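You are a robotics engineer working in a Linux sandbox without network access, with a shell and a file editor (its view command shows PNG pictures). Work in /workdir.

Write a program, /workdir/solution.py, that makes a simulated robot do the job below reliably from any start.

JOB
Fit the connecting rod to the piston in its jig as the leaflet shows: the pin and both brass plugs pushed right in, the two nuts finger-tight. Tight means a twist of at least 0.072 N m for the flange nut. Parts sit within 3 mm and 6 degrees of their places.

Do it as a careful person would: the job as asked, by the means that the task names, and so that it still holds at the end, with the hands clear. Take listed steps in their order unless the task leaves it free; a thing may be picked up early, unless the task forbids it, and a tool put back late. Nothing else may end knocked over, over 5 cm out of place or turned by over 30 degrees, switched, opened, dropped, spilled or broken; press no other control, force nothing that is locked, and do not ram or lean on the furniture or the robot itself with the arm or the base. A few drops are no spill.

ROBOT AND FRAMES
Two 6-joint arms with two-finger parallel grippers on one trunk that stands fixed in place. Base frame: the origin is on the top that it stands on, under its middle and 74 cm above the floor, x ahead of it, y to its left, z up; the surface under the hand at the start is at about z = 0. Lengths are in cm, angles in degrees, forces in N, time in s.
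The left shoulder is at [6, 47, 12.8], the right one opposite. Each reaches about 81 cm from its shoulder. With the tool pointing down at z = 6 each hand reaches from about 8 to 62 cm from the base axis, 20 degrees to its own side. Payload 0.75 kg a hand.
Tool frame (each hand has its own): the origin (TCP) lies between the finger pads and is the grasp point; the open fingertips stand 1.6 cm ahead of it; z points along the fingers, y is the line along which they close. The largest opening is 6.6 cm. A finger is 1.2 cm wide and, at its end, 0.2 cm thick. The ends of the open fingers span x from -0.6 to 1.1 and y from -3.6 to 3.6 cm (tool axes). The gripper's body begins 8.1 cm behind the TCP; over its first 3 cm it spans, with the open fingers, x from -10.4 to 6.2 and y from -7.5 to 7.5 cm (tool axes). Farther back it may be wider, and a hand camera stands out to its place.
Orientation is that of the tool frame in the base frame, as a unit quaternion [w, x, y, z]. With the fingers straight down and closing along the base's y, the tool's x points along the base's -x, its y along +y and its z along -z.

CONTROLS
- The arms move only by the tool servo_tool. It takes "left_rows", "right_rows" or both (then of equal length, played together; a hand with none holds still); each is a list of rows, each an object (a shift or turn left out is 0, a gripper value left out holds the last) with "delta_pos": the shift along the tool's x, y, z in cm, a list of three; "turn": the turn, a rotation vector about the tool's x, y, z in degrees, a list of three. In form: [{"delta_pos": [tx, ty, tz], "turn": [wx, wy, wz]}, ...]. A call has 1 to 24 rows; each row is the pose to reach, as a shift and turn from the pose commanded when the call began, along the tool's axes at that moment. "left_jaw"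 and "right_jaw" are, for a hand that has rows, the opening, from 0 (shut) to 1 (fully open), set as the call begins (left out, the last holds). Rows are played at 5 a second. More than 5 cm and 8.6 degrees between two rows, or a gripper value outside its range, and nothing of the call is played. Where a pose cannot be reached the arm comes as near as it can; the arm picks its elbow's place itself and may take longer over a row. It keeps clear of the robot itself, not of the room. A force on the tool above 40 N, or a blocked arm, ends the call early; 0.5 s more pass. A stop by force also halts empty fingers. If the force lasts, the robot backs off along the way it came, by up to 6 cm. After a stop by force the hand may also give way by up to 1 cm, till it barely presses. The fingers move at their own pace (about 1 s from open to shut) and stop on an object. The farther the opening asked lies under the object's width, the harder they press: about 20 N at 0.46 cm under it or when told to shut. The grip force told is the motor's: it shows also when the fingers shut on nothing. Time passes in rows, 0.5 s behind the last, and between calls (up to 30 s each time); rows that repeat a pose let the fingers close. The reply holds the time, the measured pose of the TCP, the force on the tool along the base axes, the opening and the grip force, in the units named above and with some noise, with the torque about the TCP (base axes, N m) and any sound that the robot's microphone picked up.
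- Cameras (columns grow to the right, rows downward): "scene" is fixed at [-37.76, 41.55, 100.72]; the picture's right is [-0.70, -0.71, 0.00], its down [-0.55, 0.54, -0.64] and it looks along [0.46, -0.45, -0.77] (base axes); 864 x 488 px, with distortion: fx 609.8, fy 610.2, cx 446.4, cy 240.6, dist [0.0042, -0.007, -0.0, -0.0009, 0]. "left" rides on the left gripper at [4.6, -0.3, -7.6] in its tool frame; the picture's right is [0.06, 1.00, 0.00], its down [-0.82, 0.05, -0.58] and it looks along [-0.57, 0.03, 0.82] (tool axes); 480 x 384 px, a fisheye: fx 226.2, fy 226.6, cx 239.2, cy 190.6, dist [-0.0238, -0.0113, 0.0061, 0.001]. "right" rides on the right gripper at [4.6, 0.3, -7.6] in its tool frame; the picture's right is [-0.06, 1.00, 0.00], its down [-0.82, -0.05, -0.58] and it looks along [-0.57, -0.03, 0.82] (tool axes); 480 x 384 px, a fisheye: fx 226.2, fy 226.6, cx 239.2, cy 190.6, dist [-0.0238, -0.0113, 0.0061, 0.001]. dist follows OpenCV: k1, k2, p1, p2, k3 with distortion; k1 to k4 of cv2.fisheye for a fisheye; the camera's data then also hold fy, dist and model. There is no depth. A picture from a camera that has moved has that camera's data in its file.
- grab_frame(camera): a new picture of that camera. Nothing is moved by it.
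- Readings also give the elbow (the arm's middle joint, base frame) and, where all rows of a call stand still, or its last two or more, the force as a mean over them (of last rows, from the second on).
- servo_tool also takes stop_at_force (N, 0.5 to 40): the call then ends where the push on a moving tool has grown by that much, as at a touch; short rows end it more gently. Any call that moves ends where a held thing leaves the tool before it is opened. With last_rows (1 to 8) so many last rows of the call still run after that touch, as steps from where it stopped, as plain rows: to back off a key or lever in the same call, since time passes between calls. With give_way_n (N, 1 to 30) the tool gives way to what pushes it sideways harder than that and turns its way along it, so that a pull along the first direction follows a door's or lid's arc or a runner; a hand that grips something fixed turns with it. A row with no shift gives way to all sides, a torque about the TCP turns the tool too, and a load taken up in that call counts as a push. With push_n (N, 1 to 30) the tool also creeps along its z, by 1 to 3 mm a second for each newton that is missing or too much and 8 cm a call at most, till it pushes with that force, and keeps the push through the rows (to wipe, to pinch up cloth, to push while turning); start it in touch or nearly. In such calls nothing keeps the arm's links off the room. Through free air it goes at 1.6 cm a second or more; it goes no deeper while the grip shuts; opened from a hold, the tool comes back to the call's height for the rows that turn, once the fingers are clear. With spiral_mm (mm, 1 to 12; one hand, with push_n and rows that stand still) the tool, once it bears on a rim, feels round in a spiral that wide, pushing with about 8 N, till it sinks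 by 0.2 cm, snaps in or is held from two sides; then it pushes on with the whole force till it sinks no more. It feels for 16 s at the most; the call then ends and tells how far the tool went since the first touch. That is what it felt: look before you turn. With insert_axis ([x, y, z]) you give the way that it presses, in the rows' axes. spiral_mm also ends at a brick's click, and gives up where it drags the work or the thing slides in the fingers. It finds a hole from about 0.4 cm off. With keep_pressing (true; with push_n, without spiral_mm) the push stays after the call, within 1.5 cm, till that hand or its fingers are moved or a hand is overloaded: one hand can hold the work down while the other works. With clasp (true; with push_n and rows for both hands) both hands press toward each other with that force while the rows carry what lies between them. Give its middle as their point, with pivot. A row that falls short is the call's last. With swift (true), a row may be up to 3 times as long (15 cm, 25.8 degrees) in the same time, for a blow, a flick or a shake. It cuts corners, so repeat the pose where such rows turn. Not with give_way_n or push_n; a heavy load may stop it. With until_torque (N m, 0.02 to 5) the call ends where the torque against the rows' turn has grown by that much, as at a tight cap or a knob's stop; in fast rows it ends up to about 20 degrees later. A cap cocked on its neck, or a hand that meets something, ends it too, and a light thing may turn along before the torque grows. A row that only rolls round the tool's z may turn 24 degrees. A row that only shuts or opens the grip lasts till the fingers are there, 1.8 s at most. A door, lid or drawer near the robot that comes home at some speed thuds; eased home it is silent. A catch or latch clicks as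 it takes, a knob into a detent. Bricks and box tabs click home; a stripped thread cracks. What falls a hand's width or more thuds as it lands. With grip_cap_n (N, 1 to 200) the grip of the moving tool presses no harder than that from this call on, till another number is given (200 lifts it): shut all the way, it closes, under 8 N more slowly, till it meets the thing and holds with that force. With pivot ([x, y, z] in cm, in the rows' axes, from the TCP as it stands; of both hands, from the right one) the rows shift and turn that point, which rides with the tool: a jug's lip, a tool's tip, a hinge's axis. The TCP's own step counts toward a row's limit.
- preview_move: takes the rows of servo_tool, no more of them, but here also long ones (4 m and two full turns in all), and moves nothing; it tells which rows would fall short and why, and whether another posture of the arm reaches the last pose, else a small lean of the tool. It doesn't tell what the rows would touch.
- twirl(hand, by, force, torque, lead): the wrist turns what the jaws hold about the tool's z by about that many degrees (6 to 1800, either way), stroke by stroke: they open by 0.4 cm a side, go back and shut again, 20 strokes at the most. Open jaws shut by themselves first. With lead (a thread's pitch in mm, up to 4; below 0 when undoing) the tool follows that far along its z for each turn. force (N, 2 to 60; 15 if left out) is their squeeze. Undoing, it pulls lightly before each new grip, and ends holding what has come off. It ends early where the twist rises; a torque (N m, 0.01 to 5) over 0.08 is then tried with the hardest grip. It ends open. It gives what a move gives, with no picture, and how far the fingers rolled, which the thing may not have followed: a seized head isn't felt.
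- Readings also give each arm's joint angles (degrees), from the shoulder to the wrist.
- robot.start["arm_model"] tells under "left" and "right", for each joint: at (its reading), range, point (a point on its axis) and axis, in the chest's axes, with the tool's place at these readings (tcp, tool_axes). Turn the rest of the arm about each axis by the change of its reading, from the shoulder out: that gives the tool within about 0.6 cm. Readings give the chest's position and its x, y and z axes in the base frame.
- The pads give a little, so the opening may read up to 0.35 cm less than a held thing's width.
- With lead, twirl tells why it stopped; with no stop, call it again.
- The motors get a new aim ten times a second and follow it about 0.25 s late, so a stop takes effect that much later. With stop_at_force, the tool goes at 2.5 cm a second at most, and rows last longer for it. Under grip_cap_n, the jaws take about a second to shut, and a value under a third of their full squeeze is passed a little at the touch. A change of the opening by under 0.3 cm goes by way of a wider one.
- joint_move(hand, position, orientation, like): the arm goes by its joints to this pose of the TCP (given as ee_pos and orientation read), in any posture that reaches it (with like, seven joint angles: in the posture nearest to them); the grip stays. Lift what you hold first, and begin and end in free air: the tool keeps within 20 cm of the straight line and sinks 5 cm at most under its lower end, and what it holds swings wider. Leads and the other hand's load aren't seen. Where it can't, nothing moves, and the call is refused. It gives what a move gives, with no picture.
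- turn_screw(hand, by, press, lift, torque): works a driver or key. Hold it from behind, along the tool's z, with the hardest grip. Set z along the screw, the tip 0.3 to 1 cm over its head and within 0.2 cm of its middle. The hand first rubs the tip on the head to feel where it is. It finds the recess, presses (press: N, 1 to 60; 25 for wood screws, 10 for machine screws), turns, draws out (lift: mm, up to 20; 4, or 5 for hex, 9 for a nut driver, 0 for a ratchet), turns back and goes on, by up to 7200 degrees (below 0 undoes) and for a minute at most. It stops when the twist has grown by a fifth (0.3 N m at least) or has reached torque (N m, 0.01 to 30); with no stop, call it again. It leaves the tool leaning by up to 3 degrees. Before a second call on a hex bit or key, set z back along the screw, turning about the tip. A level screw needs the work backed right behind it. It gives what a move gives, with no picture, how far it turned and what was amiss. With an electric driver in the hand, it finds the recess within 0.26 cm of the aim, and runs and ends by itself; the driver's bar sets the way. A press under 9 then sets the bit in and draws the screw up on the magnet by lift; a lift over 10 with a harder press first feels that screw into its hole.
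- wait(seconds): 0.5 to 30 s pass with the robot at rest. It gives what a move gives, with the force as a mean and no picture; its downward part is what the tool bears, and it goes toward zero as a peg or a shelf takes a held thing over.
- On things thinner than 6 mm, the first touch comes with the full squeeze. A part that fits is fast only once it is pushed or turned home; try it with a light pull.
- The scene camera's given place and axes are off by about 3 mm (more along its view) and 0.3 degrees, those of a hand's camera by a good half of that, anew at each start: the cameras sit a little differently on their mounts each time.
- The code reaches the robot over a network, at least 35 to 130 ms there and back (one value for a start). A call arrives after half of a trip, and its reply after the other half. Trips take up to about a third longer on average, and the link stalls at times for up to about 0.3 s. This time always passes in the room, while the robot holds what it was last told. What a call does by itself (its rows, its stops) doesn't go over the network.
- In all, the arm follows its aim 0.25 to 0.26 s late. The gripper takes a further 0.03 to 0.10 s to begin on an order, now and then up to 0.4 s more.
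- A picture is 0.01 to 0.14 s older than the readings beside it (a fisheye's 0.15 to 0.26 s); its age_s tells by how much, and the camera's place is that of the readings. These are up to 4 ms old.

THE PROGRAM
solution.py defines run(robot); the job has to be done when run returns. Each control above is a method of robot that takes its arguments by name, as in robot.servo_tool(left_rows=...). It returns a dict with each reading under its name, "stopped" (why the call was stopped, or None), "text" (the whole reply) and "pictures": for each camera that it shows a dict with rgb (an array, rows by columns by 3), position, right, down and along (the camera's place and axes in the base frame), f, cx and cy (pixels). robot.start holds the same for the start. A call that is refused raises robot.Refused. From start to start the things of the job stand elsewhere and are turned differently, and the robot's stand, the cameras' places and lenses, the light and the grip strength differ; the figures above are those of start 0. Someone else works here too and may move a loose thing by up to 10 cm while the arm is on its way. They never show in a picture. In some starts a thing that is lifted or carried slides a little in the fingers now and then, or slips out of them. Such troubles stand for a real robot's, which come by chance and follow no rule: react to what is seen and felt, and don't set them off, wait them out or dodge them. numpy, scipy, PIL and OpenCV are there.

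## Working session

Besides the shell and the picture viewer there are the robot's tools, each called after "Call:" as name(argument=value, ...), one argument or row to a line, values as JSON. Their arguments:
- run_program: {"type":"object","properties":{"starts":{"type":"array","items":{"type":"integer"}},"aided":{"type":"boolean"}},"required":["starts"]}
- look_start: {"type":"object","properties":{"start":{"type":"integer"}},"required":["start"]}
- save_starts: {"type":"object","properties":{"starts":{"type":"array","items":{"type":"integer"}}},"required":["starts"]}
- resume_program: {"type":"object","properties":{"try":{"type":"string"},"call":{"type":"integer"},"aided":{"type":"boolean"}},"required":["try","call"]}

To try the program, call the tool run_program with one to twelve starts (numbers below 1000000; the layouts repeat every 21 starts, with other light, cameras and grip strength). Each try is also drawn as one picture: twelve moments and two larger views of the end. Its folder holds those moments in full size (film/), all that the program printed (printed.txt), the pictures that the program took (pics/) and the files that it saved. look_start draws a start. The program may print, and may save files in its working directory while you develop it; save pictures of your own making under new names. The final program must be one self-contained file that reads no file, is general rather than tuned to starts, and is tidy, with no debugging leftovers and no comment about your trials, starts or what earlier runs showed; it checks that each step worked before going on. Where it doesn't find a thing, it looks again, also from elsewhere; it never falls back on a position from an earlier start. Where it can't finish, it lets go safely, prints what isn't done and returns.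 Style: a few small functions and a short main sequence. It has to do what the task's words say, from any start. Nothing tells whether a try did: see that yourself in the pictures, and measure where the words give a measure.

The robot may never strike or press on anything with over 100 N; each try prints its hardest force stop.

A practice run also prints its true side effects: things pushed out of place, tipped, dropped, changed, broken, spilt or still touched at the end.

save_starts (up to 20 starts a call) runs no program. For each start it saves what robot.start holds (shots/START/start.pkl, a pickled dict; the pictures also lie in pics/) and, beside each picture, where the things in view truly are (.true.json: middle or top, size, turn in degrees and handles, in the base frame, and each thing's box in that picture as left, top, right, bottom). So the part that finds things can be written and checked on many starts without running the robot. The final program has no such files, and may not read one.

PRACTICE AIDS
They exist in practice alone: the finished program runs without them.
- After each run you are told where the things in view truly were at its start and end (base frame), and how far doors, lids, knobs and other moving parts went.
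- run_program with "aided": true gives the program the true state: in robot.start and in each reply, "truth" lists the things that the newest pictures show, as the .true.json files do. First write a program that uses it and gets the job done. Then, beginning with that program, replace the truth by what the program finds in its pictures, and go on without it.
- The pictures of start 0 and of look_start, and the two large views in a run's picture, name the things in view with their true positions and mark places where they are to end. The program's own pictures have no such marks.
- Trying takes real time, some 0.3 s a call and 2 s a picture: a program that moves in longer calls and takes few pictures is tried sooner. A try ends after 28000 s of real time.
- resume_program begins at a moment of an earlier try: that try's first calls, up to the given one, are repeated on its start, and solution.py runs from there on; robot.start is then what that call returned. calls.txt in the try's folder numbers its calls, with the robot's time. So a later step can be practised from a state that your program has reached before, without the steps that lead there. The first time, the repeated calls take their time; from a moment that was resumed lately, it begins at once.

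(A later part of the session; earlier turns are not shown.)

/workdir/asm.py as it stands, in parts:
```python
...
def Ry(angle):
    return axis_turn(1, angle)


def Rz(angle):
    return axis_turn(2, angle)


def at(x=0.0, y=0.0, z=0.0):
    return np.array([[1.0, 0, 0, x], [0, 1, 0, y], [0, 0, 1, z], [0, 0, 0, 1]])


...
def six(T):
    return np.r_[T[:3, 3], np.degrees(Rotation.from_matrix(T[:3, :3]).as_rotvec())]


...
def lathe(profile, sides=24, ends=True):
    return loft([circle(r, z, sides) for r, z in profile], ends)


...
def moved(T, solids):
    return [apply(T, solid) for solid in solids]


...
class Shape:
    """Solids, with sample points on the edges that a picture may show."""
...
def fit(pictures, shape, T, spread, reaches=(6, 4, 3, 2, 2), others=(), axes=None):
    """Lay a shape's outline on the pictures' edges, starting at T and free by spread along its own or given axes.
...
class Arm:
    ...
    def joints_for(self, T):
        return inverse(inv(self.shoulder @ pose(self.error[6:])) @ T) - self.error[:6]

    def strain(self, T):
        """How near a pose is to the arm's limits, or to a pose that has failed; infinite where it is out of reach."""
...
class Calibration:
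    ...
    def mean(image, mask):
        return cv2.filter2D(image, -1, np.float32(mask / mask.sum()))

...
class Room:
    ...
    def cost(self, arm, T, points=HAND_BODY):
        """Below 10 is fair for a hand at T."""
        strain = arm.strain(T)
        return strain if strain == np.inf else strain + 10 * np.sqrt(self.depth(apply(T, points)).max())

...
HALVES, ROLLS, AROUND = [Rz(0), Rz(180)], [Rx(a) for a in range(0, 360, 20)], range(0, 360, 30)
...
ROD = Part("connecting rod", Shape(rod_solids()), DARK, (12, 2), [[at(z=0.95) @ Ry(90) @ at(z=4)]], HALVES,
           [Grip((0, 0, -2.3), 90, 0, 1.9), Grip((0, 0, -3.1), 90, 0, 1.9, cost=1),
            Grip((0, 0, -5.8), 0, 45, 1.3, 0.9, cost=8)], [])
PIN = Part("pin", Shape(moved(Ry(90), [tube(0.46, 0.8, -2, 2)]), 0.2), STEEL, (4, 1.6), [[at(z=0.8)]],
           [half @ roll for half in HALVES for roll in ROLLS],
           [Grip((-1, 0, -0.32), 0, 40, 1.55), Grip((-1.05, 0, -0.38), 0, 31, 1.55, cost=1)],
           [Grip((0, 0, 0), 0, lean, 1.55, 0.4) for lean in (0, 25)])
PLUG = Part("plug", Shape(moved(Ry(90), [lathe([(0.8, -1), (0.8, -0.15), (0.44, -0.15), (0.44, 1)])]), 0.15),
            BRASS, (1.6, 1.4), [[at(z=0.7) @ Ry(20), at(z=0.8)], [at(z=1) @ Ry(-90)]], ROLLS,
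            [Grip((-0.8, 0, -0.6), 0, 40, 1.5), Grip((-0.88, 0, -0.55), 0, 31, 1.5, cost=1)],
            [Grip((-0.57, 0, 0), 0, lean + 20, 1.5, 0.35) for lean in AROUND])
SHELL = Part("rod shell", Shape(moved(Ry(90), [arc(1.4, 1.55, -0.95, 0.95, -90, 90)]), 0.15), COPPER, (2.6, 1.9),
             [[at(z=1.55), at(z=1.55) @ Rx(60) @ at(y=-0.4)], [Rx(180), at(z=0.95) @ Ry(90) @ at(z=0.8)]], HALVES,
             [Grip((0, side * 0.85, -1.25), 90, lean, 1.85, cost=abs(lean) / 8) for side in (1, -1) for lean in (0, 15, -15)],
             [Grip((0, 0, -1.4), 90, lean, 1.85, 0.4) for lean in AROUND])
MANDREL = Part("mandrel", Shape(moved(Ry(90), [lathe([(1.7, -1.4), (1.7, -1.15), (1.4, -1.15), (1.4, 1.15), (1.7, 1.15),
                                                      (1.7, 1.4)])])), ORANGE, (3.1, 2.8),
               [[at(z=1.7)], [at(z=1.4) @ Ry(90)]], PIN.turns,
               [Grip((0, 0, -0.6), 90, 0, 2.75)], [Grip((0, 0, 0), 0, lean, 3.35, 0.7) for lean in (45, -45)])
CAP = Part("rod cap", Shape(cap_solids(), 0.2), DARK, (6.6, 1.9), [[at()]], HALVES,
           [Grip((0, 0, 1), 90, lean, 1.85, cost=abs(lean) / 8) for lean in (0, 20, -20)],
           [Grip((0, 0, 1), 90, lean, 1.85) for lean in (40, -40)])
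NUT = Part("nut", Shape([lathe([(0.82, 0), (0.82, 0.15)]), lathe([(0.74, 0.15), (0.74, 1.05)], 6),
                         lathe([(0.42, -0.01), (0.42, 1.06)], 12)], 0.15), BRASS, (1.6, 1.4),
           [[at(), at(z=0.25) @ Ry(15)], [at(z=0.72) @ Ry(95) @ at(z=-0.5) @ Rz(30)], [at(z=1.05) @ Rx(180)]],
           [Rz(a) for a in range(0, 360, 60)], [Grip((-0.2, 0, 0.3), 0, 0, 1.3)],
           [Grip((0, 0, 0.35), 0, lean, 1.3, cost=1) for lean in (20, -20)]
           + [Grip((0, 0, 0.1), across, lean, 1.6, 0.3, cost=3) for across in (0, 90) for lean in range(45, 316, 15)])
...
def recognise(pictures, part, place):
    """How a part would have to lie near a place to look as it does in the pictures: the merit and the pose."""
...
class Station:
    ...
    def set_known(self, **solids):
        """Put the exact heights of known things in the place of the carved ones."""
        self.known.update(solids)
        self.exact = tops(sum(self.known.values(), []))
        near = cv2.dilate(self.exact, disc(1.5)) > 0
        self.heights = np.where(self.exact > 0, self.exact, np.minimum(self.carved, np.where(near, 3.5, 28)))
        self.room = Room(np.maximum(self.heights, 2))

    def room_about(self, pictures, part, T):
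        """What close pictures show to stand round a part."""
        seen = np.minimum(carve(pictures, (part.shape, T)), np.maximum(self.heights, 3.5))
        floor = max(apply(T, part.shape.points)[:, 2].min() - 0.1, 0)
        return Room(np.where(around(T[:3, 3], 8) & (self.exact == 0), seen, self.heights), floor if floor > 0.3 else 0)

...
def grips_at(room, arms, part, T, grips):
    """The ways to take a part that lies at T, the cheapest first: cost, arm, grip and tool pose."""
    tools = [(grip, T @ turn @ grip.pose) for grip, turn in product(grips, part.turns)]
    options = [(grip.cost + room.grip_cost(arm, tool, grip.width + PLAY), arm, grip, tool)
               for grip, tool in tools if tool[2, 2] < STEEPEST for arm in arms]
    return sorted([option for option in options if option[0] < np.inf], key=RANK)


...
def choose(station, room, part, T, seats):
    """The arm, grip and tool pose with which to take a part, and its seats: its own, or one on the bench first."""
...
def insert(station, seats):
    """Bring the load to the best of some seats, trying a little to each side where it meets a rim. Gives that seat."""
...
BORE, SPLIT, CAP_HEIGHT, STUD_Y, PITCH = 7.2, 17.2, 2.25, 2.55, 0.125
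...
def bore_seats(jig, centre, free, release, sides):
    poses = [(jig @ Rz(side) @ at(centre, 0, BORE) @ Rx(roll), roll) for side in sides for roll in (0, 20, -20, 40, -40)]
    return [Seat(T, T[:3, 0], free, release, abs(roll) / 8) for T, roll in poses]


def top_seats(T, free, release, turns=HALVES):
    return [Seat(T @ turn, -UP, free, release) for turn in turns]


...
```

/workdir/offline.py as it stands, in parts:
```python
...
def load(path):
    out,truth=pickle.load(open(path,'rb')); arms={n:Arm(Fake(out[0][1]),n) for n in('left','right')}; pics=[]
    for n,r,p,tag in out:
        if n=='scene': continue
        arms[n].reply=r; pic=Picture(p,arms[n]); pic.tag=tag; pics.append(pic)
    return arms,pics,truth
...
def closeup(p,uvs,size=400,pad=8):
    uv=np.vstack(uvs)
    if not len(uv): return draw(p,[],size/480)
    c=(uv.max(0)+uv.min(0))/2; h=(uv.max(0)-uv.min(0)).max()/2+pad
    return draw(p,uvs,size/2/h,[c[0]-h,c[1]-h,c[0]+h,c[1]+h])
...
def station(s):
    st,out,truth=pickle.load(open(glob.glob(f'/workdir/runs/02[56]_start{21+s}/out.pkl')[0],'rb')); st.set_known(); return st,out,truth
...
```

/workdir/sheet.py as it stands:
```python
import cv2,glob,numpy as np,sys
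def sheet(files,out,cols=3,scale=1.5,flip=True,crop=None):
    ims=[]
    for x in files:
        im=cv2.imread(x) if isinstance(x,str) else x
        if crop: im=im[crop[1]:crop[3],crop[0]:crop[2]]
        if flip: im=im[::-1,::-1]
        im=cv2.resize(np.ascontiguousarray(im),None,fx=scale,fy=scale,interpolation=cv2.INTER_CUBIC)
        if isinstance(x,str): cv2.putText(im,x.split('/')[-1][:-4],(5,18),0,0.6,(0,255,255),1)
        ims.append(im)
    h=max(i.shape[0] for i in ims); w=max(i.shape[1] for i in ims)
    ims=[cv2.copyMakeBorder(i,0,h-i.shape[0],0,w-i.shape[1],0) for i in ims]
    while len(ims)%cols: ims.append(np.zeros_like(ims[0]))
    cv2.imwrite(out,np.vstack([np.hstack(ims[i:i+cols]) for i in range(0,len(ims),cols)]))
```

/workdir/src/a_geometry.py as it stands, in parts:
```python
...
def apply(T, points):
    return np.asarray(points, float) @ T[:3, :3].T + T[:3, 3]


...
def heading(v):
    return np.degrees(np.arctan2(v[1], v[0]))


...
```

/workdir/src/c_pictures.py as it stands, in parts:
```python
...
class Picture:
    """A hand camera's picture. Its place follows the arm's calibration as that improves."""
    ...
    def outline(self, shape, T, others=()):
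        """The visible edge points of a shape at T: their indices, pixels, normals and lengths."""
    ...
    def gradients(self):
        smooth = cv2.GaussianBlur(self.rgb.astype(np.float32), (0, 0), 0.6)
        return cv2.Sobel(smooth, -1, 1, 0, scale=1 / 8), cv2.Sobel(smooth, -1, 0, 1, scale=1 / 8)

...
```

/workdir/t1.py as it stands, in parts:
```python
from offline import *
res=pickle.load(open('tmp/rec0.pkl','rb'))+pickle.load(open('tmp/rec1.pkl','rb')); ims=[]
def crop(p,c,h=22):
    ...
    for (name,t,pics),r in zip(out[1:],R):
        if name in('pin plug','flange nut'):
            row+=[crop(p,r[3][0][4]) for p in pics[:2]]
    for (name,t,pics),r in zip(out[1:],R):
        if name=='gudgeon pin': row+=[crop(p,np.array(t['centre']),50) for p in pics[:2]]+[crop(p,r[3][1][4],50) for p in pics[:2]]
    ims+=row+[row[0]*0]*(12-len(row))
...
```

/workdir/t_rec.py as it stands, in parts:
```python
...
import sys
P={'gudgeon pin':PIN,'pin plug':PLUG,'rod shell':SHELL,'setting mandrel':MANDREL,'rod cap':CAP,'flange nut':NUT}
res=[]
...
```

```bash
cd /workdir && cat > t_plan.py <<'E'
from offline import *
import asm,sys
P={'gudgeon pin':PIN,'pin plug':PLUG,'rod shell':SHELL,'setting mandrel':MANDREL,'rod cap':CAP,'flange nut':NUT}
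res=pickle.load(open('tmp/rec0.pkl','rb'))+pickle.load(open('tmp/rec1.pkl','rb'))
last=[None]
def note(*a):
    if a[0]=='choose': last[0]=a
asm.note=note
for s in eval(sys.argv[1]):
    st,out,_=station(s); st.leads=[]; st.load=None; st.known[ROD.name]=st.known.pop('rod'); st.set_known(); jig=st.jig; rod=jig@at(z=SPLIT)
    def show(name,part,T,pics,seats):
        t0=time.process_time()
        try: arm,grip,tool,goals=choose(st,st.room_about(pics,part,T),part,T,seats); r=arm.name[0]+str((part.grips+part.spare).index(grip))
        except Trouble as e: r='FAIL'
        a=last[0]; print(f"{s:2d} {name:8s} {r:5s} direct {a[3]:5.1f} seat {a[5]:4.1f}",f"detour {a[7]:.1f} pick {a[8][0]:.1f} to {a[8][2][:3]}" if a[8] else '',f"{time.process_time()-t0:.1f}s",flush=True)
    show('rod',ROD,out[0][1],out[0][2],top_seats(rod,4.3,.05)); st.set_known(**{ROD.name:moved(rod,ROD.shape.solids)})
    k=0
    for (name,t,pics),r in zip(out[1:],[r for r in res if r[0]==s]):
        rows=[x for x in r[3] if norm(x[4][:2]-t['centre'][:2])<1.3]
        if not rows: print(s,name,'not recognised'); continue
        T=max(rows,key=lambda x:x[1])[3]; part=P[name]
        if part is PIN: show('pin',PIN,T,pics,bore_seats(jig,0,5.6,2.25,(0,180)))
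        elif part is PLUG:
            for side in (0,180): show(f'plug{side}',PLUG,T,pics,bore_seats(jig,-1.8,2.7,.85,[side]))
        elif part is NUT: k+=1; show('nut',NUT,T,pics,top_seats(rod@at(0,STUD_Y*(-1)**k,CAP_HEIGHT),1.7,.75,[Rz(a) for a in AROUND]))
        else: show(name[-7:],part,T,pics,top_seats(rod,*{SHELL:(2.2,.5),MANDREL:(2.6,.05),CAP:(4,.8)}[part]))
E
(python t_plan.py 'range(0,20,2)' > tmp/p0.txt 2>&1 & python t_plan.py 'range(1,20,2)' > tmp/p1.txt 2>&1; wait); cat tmp/p0.txt tmp/p1.txt | awk '$5>8 || /detour|not|Error|File/' | cut -c1-130
```

```text
 0 plug0    l2    direct   inf seat  1.1 detour 13.8 pick 12.7 to [39.  -4.5  0.8] 0.8s
 0 plug180  l2    direct   inf seat  1.5 detour 12.7 pick 12.7 to [28.5 -8.   0.8] 0.8s
 0 d shell  r1    direct   1.9 seat  0.0  0.3s
 0 plug0    r7    direct   inf seat  1.1 detour 0.6 pick 0.6 to [  4.  -11.5   0.7] 0.6s
 0 plug180  r7    direct   inf seat  1.5 detour 1.2 pick 0.6 to [39.  -4.5  0.7] 0.7s
 0 rod cap  r0    direct   0.0 seat  0.0  0.2s
 0 mandrel  r0    direct  33.5 seat  0.0  0.5s
 0 nut      r0    direct  15.9 seat  0.0  0.4s
 2 nut      l0    direct   inf seat  0.0 detour 0.0 pick 0.0 to [25.  -4.5  0. ] 0.3s
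 2 nut      l0    direct   inf seat  0.0 detour 0.0 pick 0.0 to [25.  -4.5  0. ] 0.3s
 2 rod cap  r0    direct   1.7 seat  0.0  0.2s
 2 d shell  r2    direct  41.0 seat  0.0  0.3s
 2 plug180  r3    direct  14.1 seat  0.7 detour 2.0 pick 0.0 to [ 28.5 -11.5   0.7] 0.3s
 2 pin      r2    direct  26.4 seat  0.6 detour 0.0 pick 0.0 to [  0.5 -11.5   0.8] 0.3s
 2 plug180  r2    direct  13.0 seat  0.7 detour 0.0 pick 0.0 to [ 28.5 -11.5   0.7] 0.3s
 4 plug0    l6    direct   inf seat  1.2 detour 7.8 pick 7.8 to [32.   6.   0.7] 0.4s
 4 plug180  l6    direct   inf seat  2.5 detour 7.8 pick 7.8 to [25.   2.5  0.7] 0.4s
 4 plug0    l3    direct   inf seat  1.2 detour 0.2 pick 0.0 to [25.   9.5  0.7] 0.4s
 4 d shell  l2    direct  22.6 seat  0.0  0.3s
 4 rod cap  r0    direct   inf seat  0.0 detour 0.0 pick 0.0 to [25.  6.  0.] 0.3s
 4 nut      r0    direct   inf seat  0.0 detour 0.0 pick 0.0 to [25.  6.  0.] 0.3s
 4 nut      r0    direct   inf seat  0.0 detour 0.0 pick 0.0 to [25.  6.  0.] 0.6s
 4 mandrel  r0    direct  12.7 seat  0.0  0.4s
 6 plug0    l8    direct   inf seat  0.8 detour 4.2 pick 4.2 to [  7.5 -11.5   0.8] 1.8s
 6 plug180  l13   direct   inf seat  0.2 detour 2.6 pick 2.6 to [4.  9.5 0.8] 0.7s
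 6 d shell  r0    direct   0.0 seat  0.0  0.3s
6 rod cap not recognised
 8 rod cap  l3    direct   inf seat  0.0 detour 0.1 pick 0.1 to [32.  -4.5  0. ] 0.2s
 8 nut      l0    direct   inf seat  0.0 detour 0.0 pick 0.0 to [32. -1.  0.] 0.3s
 8 d shell  l4    direct  12.1 seat  0.0  0.3s
 8 nut      l0    direct   inf seat  0.0 detour 0.0 pick 0.0 to [32. -1.  0.] 0.3s
 8 plug0    r1    direct  14.7 seat  0.8  0.2s
 8 plug180  r7    direct   inf seat  0.0 detour 5.7 pick 5.7 to [32.  -1.   0.7] 0.4s
 8 pin      r1    direct   8.3 seat  0.0  0.2s
 8 plug180  r2    direct   inf seat  0.0 detour 0.0 pick 0.0 to [32.  -1.   0.7] 0.3s
10 plug0    l3    direct   inf seat  0.5 detour 33.8 pick 33.8 to [14.5 -8.   0.7] 0.8s
10 plug180  l1    direct  38.8 seat  1.3  0.6s
10 pin      l2    direct  15.4 seat  0.4 detour 0.6 pick 0.0 to [4.  9.5 0.8] 0.3s
10 plug0    l2    direct   inf seat  0.5 detour 0.0 pick 0.0 to [ 4.  13.   0.7] 0.4s
10 rod cap  l1    direct   2.8 seat  0.0  0.2s
10 d shell  l3    direct   0.0 seat  0.0  0.3s
10 nut      r0    direct   inf seat  0.0 detour 0.3 pick 0.0 to [28.5  2.5  0. ] 0.3s
10 nut      r0    direct   inf seat  0.0 detour 0.4 pick 0.0 to [28.5  2.5  0. ] 0.3s
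10 mandrel  r0    direct   inf seat  0.0 detour 0.9 pick 0.0 to [4.  9.5 1.7] 0.3s
12 plug0    FAIL  direct   inf seat  1.1  0.2s
12 plug180  FAIL  direct   inf seat  0.9  0.2s
12 pin      l1    direct   8.6 seat  0.7  0.3s
12 plug0    FAIL  direct   inf seat  1.1  0.2s
12 plug180  FAIL  direct   inf seat  0.9  0.2s
12 rod cap  r0    direct   0.0 seat  0.0  0.2s
12 d shell  r2    direct   5.9 seat  0.0  0.2s
14 plug0    l6    direct   inf seat  0.4 detour 0.0 pick 0.0 to [ 0.5 -8.   0.7] 0.4s
14 plug180  l6    direct  19.3 seat  0.6 detour 0.0 pick 0.0 to [4.  9.5 0.7] 0.3s
14 pin      l0    direct  17.7 seat  0.3  0.3s
14 plug0    l3    direct   inf seat  0.4 detour 0.0 pick 0.0 to [ 0.5 -8.   0.7] 0.3s
14 rod cap  r0    direct   0.1 seat  0.0  0.3s
14 nut      r29   direct   inf seat  0.0 detour 50.1 pick 9.5 to [ 3.75 -8.43  0.76] 0.5s
16 mandrel  l1    direct   inf seat  0.0 detour 0.0 pick 0.0 to [ 25.  -11.5   1.7] 0.3s
16 nut      l0    direct   inf seat  0.0 detour 0.0 pick 0.0 to [25.  -4.5  0. ] 0.3s
16 d shell  r2    direct  46.8 seat  0.0  0.4s
16 pin      r2    direct   inf seat  0.7 detour 1.8 pick 0.0 to [ 28.5 -11.5   0.8] 0.3s
16 plug180  r1    direct  10.5 seat  0.7  0.2s
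16 plug0    r7    direct   inf seat  2.5 detour 0.1 pick 0.1 to [ 28.5 -11.5   0.7] 0.5s
16 plug180  r7    direct   inf seat  0.7 detour 0.1 pick 0.1 to [ 28.5 -11.5   0.7] 0.5s
18 mandrel  l0    direct  21.2 seat  0.0 detour 1.9 pick 0.1 to [28.5 -4.5  1.7] 0.3s
18 rod cap  l0    direct   inf seat  0.0 detour 1.8 pick 0.0 to [28.5 -4.5  0. ] 0.3s
18 flange nut not recognised
18 d shell  r0    direct   8.0 seat  0.0  0.3s
18 plug0    r7    direct  29.1 seat  2.5 detour 5.6 pick 5.6 to [ 28.5 -11.5   0.7] 0.5s
18 plug180  r7    direct  31.9 seat  0.1 detour 5.6 pick 5.6 to [ 28.5 -11.5   0.7] 0.6s
18 pin      r2    direct   inf seat  0.1 detour 5.5 pick 5.5 to [ 28.5 -11.5   0.8] 0.3s
18 plug0    r7    direct   inf seat  2.5 detour 0.5 pick 0.5 to [ 28.5 -11.5   0.7] 0.6s
18 plug180  r7    direct   inf seat  0.1 detour 0.5 pick 0.5 to [ 28.5 -11.5   0.7] 0.6s
 1 mandrel  l0    direct   inf seat  0.0 detour 1.7 pick 0.0 to [25.  -4.5  1.7] 0.3s
 1 nut      l0    direct   inf seat  0.0 detour 0.0 pick 0.0 to [25.  -4.5  0. ] 0.3s
 1 nut      l0    direct   inf seat  0.0 detour 0.0 pick 0.0 to [25.  -4.5  0. ] 0.3s
 1 d shell  l0    direct   inf seat  0.0 detour 2.0 pick 0.0 to [25.   -8.    1.55] 0.3s
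 1 rod cap  r2    direct   2.6 seat  0.0  0.5s
 1 plug0    r7    direct  28.2 seat  5.0 detour 6.5 pick 5.5 to [ 28.5 -11.5   0.7] 0.7s
 1 plug180  r7    direct  30.3 seat  0.5 detour 5.5 pick 5.5 to [ 28.5 -11.5   0.7] 0.6s
1 gudgeon pin not recognised
 1 plug0    r1    direct  19.0 seat  5.0  0.3s
 1 plug180  r0    direct  20.4 seat  0.5  0.3s
 3 plug0    l6    direct   inf seat  0.5 detour 0.5 pick 0.5 to [28.5  6.   0.7] 0.5s
 3 plug180  l6    direct  19.8 seat  4.8 detour 0.7 pick 0.5 to [28.5 -1.   0.7] 0.4s
 3 pin      l2    direct  20.7 seat  0.4 detour 2.7 pick 2.7 to [28.5  9.5  0.8] 0.8s
 3 plug0    l2    direct   inf seat  0.5 detour 0.0 pick 0.0 to [32.   2.5  0.7] 0.3s
 3 rod cap  r0    direct   0.1 seat  0.0  0.3s
3 rod shell not recognised
 5 plug0    FAIL  direct   inf seat  0.5  0.3s
 5 plug180  FAIL  direct   inf seat  0.6  0.2s
 5 plug0    l3    direct   inf seat  0.5 detour 0.1 pick 0.0 to [32.  -8.   0.7] 0.4s
 5 rod cap  l0    direct   0.2 seat  0.0  0.2s
 5 d shell  r3    direct   0.0 seat  0.0  0.3s
 7 plug0    l6    direct   inf seat  0.7 detour 0.0 pick 0.0 to [32.   6.   0.7] 0.5s
 7 d shell  l0    direct   0.0 seat  0.0  0.3s
 7 plug0    l0    direct   inf seat  0.7 detour 8.6 pick 8.3 to [28.5  6.   0.7] 0.4s
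 7 plug180  l0    direct   8.6 seat  0.3  0.2s
 7 rod cap  r0    direct   0.0 seat  0.0  0.2s
 9 plug0    l3    direct   inf seat  0.9 detour 7.4 pick 7.4 to [ 11.  -11.5   0.7] 0.5s
 9 plug180  l3    direct  21.7 seat  0.1 detour 7.4 pick 7.4 to [7.5 9.5 0.7] 0.3s
 9 pin      l2    direct   inf seat  0.0 detour 0.0 pick 0.0 to [4.  9.5 0.8] 0.4s
 9 plug0    l6    direct   inf seat  0.9 detour 0.0 pick 0.0 to [0.5 9.5 0.7] 0.5s
 9 d shell  l4    direct   7.4 seat  0.0  0.3s
 9 rod cap  l0    direct  10.1 seat  0.0  0.3s
11 nut      l0    direct   inf seat  0.0 detour 0.0 pick 0.0 to [32. -1.  0.] 0.6s
11 rod cap not recognised
11 d shell  r0    direct   0.0 seat  0.0  0.3s
11 plug180  r6    direct   inf seat  0.2 detour 0.0 pick 0.0 to [35.5 -4.5  0.7] 0.3s
11 pin      r0    direct  17.3 seat  0.0  0.3s
11 plug180  r7    direct   inf seat  0.2 detour 0.8 pick 0.8 to [32.  -1.   0.7] 0.6s
13 plug0    l7    direct   inf seat  0.3 detour 32.7 pick 31.1 to [ 11.  -11.5   0.7] 1.0s
13 plug180  l7    direct   inf seat  4.8 detour 31.3 pick 31.1 to [4.  9.5 0.7] 0.9s
13 pin      l2    direct  43.4 seat  0.2 detour 6.4 pick 3.2 to [4.  9.5 0.8] 1.4s
13 plug0    r8    direct   inf seat  0.3 detour 0.6 pick 0.6 to [  7.5 -11.5   0.7] 0.6s
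13 plug180  r8    direct  24.8 seat  4.8 detour 0.8 pick 0.6 to [  7.5 -11.5   0.7] 0.5s
13 rod cap  r0    direct   0.0 seat  0.0  0.2s
13 d shell  r2    direct   1.9 seat  0.0  0.3s
15 d shell  l0    direct   0.0 seat  0.0  0.3s
15 rod cap not recognised
15 plug0    r7    direct  23.0 seat  2.5 detour 0.8 pick 0.7 to [28.5 -1.   0.7] 0.5s
15 plug180  r7    direct   inf seat  1.8 detour 2.0 pick 0.7 to [28.5 -1.   0.7] 0.5s
15 plug0    r2    direct  17.2 seat  2.5 detour 0.0 pick 0.0 to [28.5 -1.   0.7] 0.3s
15 plug180  r2    direct   inf seat  1.8 detour 0.0 pick 0.0 to [28.5 -1.   0.7] 0.4s
17 pin      l2    direct   inf seat  2.5 detour 1.0 pick 0.0 to [28.5 -1.   0.8] 0.7s
17 plug0    l8    direct  29.1 seat  2.5 detour 1.0 pick 1.0 to [28.5 -4.5  0.7] 0.5s
17 plug180  l8    direct  29.1 seat  4.8 detour 2.0 pick 1.0 to [32.   2.5  0.7] 0.5s
17 d shell  r0    direct   0.0 seat  0.0  0.3s
17 rod cap  r0    direct   0.1 seat  0.0  0.3s
17 nut      r0    direct  12.9 seat  0.0  0.6s
19 plug0    l8    direct   inf seat  0.4 detour 15.2 pick 15.2 to [32.  -1.   0.7] 0.7s
19 plug180  l8    direct   inf seat  2.5 detour 15.2 pick 15.2 to [32.  -1.   0.7] 0.7s
19 pin      l3    direct  37.6 seat  0.3 detour 6.7 pick 6.3 to [28.5 -1.   0.8] 0.4s
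19 plug0    l2    direct   inf seat  0.4 detour 12.1 pick 12.1 to [32.  -1.   0.7] 0.4s
19 plug180  l1    direct  21.2 seat  2.5  0.2s
19 rod shell not recognised
19 rod cap  r0    direct   5.6 seat  0.0  0.3s
```

```bash
cd /workdir && cat > tmp/d.py <<'E'
import sys; sys.path.insert(0,'/workdir')
from offline import *
res=pickle.load(open('tmp/rec0.pkl','rb'))+pickle.load(open('tmp/rec1.pkl','rb'))
for s in (12,10,13,19,0):
    st,out,_=station(s); st.set_known()
    for (name,t,pics),r in zip(out[1:],[r for r in res if r[0]==s]):
        if name!='pin plug': continue
        rows=[x for x in r[3] if norm(x[4][:2]-t['centre'][:2])<1.3]; T=max(rows,key=lambda x:x[1])[3]
        room=st.room_about(pics,PLUG,T); print(s,t['centre'],T[:3,3],T[:3,0],room.floor,apply(T,PLUG.shape.points)[:,2].min())
        o=grips_at(room,st.arms,PLUG,T,PLUG.grips+PLUG.spare)[:2]
        for c,arm,g,tool in o: print('   ',round(c,1),arm.name,(PLUG.grips+PLUG.spare).index(g),arm.joints_for(tool),arm.strain(tool),room.cost(arm,tool))
E
python tmp/d.py
```

```text
12 [12.8, 32.5, 0.7] [12.89 32.49  0.58] [ 0.35 -0.91 -0.2 ] 0 -0.16682556781689084
12 [22.1, 10.5, 1.0] [22.06 10.45  0.95] [-0. -0.  1.] 0 -0.05454642123225073
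10 [3.1, 35.1, 0.7] [ 3.02 34.94  0.5 ] [-0.55  0.76 -0.34] 0 -0.2429360184928696
    33.8 left 3 [-83.14  -4.49 148.16 -10.07  63.51 163.56] 1.4643173279824395 19.20991897404348
    34.0 left 1 [-92.85 -19.63 156.05  -3.81  51.94 149.82] 5.2820720419746264e-05 19.49381933102534
10 [4.9, 18.0, 0.7] [ 5.   17.87  0.62] [-0.94  0.02 -0.34] 0 -0.12264185609886358
    0.0 left 0 [-78.75   6.62 129.08 -20.37  51.38 122.  ] 0.0 0.0
    0.0 left 2 [-93.69   3.15 130.32   4.27  45.66  90.58] 0.0 0.0
13 [3.4, 34.5, 0.7] [ 3.92 34.8   0.67] [ 0.61 -0.72 -0.34] 0 -0.0738753071654683
    31.1 left 7 [-89.68 -25.71 159.34 -12.24  55.12 142.2 ] 0.22334476898817587 21.42226133456754
    35.5 left 3 [-151.18  -16.37  161.89   27.4    61.17 -114.65] 0.6930003055233368 24.6597518129222
13 [7.7, 13.3, 0.7] [ 8.27 13.67  0.71] [ 0.05 -0.98 -0.18] 0 -0.04654792600471447
    0.6 right 8 [88.65 39.51 76.66 -5.14 35.5  -2.3 ] 0.0 0.0
    7.6 right 8 [ 81.01  42.26  72.9   29.55  43.9  -29.6 ] 0.0 5.47722557505166
19 [4.2, 35.4, 0.7] [ 4.39 35.44  0.57] [-0.36 -0.87 -0.34] 0 -0.17647779495923444
    15.2 left 8 [ -90.8     8.06  140.54   -3.15   76.12 -151.58] 0.0 12.60192382909836
    46.3 left 7 [-101.17  -24.67  158.71    2.62   55.93 -165.74] 2.452552422153911 33.60859653922641
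19 [3.3, 11.7, 0.7] [ 3.72 11.73  0.59] [-0.2  -0.95 -0.22] 0 -0.14936094290102353
    12.1 left 2 [-92.93   7.96 123.59  -3.    41.65  15.06] 0.0 11.996931954747097
    12.7 left 3 [-101.15    0.57  148.46  126.71   14.22 -107.99] 1.2092666829910028 6.686492258042663
0 [11.6, 32.6, 0.7] [11.25 32.77  0.68] [ 0.08 -0.94 -0.34] 0 -0.0665549424311438
    12.7 left 2 [-70.97 -23.57 157.5    2.78  45.15  16.44] 0.0449600925600991 12.664718232493552
    24.5 left 7 [ -53.28   -9.22  149.11  -10.82   58.31 -142.28] 0.0 21.89115666625414
0 [9.9, 5.4, 0.7] [9.73 5.53 0.69] [ 0.04 -0.98 -0.17] 0 -0.06306398745310826
    0.6 right 7 [ 84.58  44.13  62.52   2.49  73.92 -10.75] 0.0 0.0
    7.9 left 3 [ -92.21    9.95  136.28  117.54   12.35 -104.69] 1.8629097967779822 1.8629097967779822
```

```bash
cd /workdir && cat > tmp/d.py <<'E'
import sys; sys.path.insert(0,'/workdir')
from offline import *
res=pickle.load(open('tmp/rec0.pkl','rb'))+pickle.load(open('tmp/rec1.pkl','rb'))
ims=[]
for s in (12,13,19,0):
    st,out,_=station(s); st.set_known()
    for (name,t,pics),r in zip(out[1:],[r for r in res if r[0]==s]):
        if name!='pin plug': continue
        rows=[x for x in r[3] if norm(x[4][:2]-t['centre'][:2])<1.3]; T=max(rows,key=lambda x:x[1])[3]
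        for p in pics: 
            uv=p.outline(PLUG.shape,T)[1]; ims.append(closeup(p,[uv],300,6))
sheet(ims,'tmp/a.png',6,1,False)
E
python tmp/d.py
```

```text
(no output)
```

View /workdir/tmp/a.png

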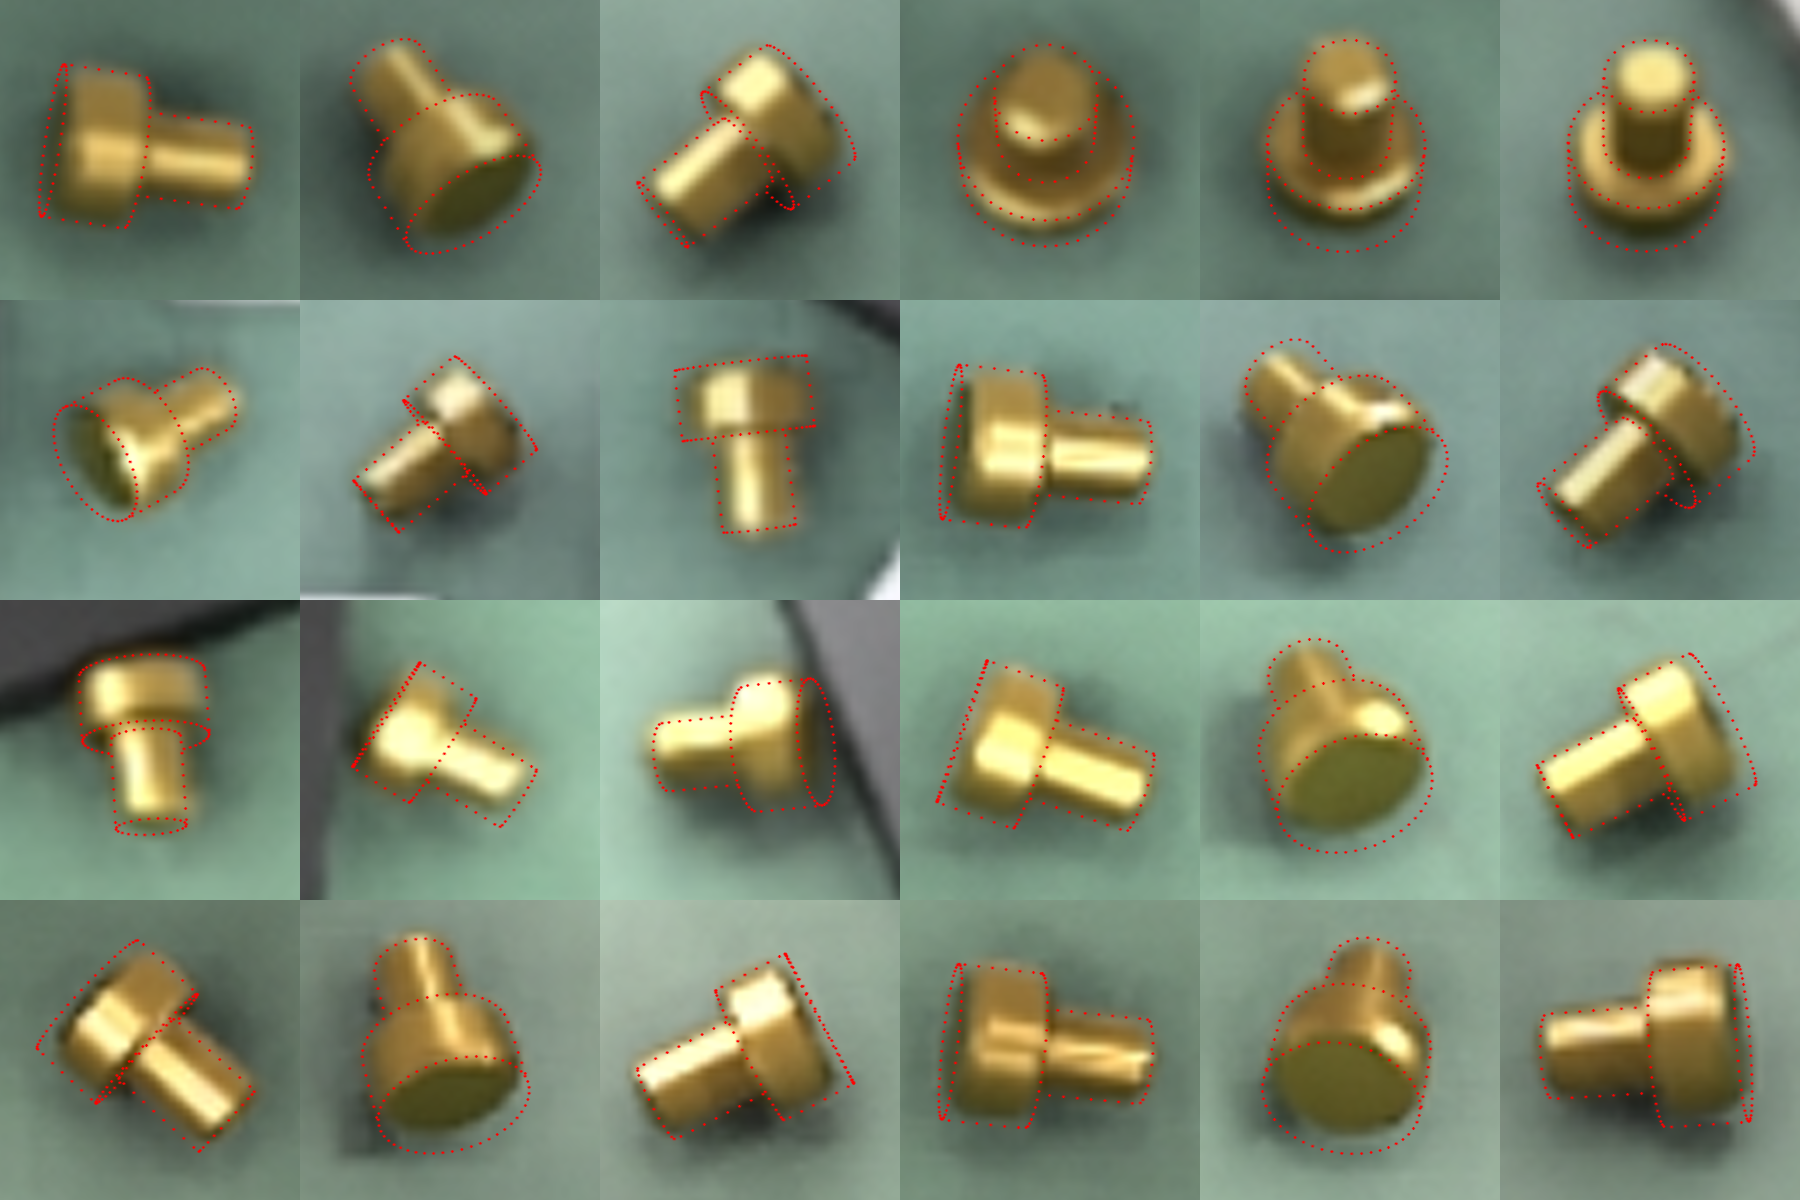

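```bash
cd /workdir && cat > t_dim.py <<'E'
from offline import *
import sys
res=pickle.load(open('tmp/rec0.pkl','rb'))+pickle.load(open('tmp/rec1.pkl','rb'))
kind=sys.argv[1]; data=[]
for s in range(20):
    st,out,_=station(s)
    for (name,t,pics),r in zip(out[1:],[r for r in res if r[0]==s]):
        rows=[x for x in r[3] if norm(x[4][:2]-t['centre'][:2])<1.3]
        if name!=kind or not rows or len(pics)<3: continue
        T=max(rows,key=lambda x:x[1])[3]
        if kind=='pin plug':
            if t['tilt']==90: pass
            elif t['centre'][2]==.7: T=at(*T[:3,3])@Rz(heading(T[:,0]))@Ry(20)
            else: continue
        elif kind=='flange nut':
            if t['tilt']: continue
        data.append([pics,T])
data=data[::len(data)//14 or 1][:16]
if kind=='pin plug':
    p=dict(R=.78,c0=.08,c1=.04,x1=-.2,r=.44,c2=.06,x0=-1,x2=1); free=['R','c0','c1','x1','r','c2','x0']
    make=lambda R,c0,c1,x1,r,c2,x0,x2:Shape(moved(Ry(90),[lathe([(R-c0,x0),(R,x0+c0),(R,x1-c1),(R-c1,x1),(r,x1),(r,x2-c2),(r-c2,x2)])]),.15)
elif kind=='flange nut':
    p=dict(R=.82,h=.15,a=.74,H=1.05,r=.42); free=list(p)
    make=lambda R,h,a,H,r:Shape([lathe([(R,0),(R,h)]),lathe([(a,h),(a,H)],6),lathe([(r,-.01),(r,H+.01)],12)],.15)
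elif kind=='gudgeon pin':
    p=dict(R=.8,r=.46,L=2,c=.04); free=list(p)
    make=lambda R,r,L,c:Shape(moved(Ry(90),[lathe([(r,-L),(R-c,-L),(R,c-L),(R,L-c),(R-c,L),(r,L),(r,-L)],ends=False)]),.2)
from functools import lru_cache
Picture.gradients=lru_cache(None)(Picture.gradients.__wrapped__)
def score(p):
    sh=make(**p); return np.mean([fit([q],sh,T,[.15,.15,.1,.5,.5,5],(3,2,2,2),axes=at())[1] for pics,T in data for q in pics])
best=score(p); print(best,flush=True)
for step in (.04,.02):
    for k in free:
        for sg in (1,-1):
            moved_=False
            while True:
                q=dict(p); q[k]=round(q[k]+sg*step,3)
                if k[0]=='c' and q[k]<.005: break
                sc=score(q)
                if sc<=best: break
                best,p,moved_=sc,q,True
            if moved_: break
    print(best,p,flush=True)
E
(python t_dim.py 'pin plug' > tmp/p0.txt 2>&1 & (python t_dim.py 'flange nut'; python t_dim.py 'gudgeon pin') > tmp/p1.txt 2>&1; wait); cat tmp/p0.txt tmp/p1.txt
```

```text
0.4293924370742461
0.4617618560145871 {'R': 0.74, 'c0': 0.16, 'c1': 0.04, 'x1': -0.24, 'r': 0.4, 'c2': 0.02, 'x0': -1, 'x2': 1}
0.4727984669844603 {'R': 0.76, 'c0': 0.16, 'c1': 0.02, 'x1': -0.26, 'r': 0.4, 'c2': 0.02, 'x0': -1, 'x2': 1}
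0.561121766395194
0.5635253580250398 {'R': 0.82, 'h': 0.11, 'a': 0.74, 'H': 1.01, 'r': 0.42}
0.56875903903541 {'R': 0.84, 'h': 0.13, 'a': 0.76, 'H': 0.97, 'r': 0.44}
0.45669080390106614
0.5255595730290024 {'R': 0.72, 'r': 0.74, 'L': 2, 'c': 0.04}
0.5343174120019997 {'R': 0.74, 'r': 0.74, 'L': 2, 'c': 0.02}
```

```bash
cd /workdir && cat > tmp/d.py <<'E'
import sys; sys.path.insert(0,'/workdir')
from offline import *
res=pickle.load(open('tmp/rec0.pkl','rb'))+pickle.load(open('tmp/rec1.pkl','rb'))
ims=[]
for s in (12,13,19,0,1):
    st,out,_=station(s); st.set_known()
    for (name,t,pics),r in zip(out[1:],[r for r in res if r[0]==s]):
        if name!='gudgeon pin': continue
        rows=[x for x in r[3] if norm(x[4][:2]-t['centre'][:2])<1.3]
        if rows: T=max(rows,key=lambda x:x[1])[3]
        else: m,T=recognise(pics,PIN,np.array(t['centre'])); print(m,six(T),t['centre'])
        for p in pics: 
            uv=p.outline(PIN.shape,T)[1]; ims.append(closeup(p,[uv[::2]],360,6 if rows else 40))
sheet(ims,'tmp/a.png',5,1,False)
E
python tmp/d.py
```

```text
0.32235235398518874 [ 25.85 -33.46   1.36   0.02   0.13 -16.86] [26.5, -33.4, 1.5]
```

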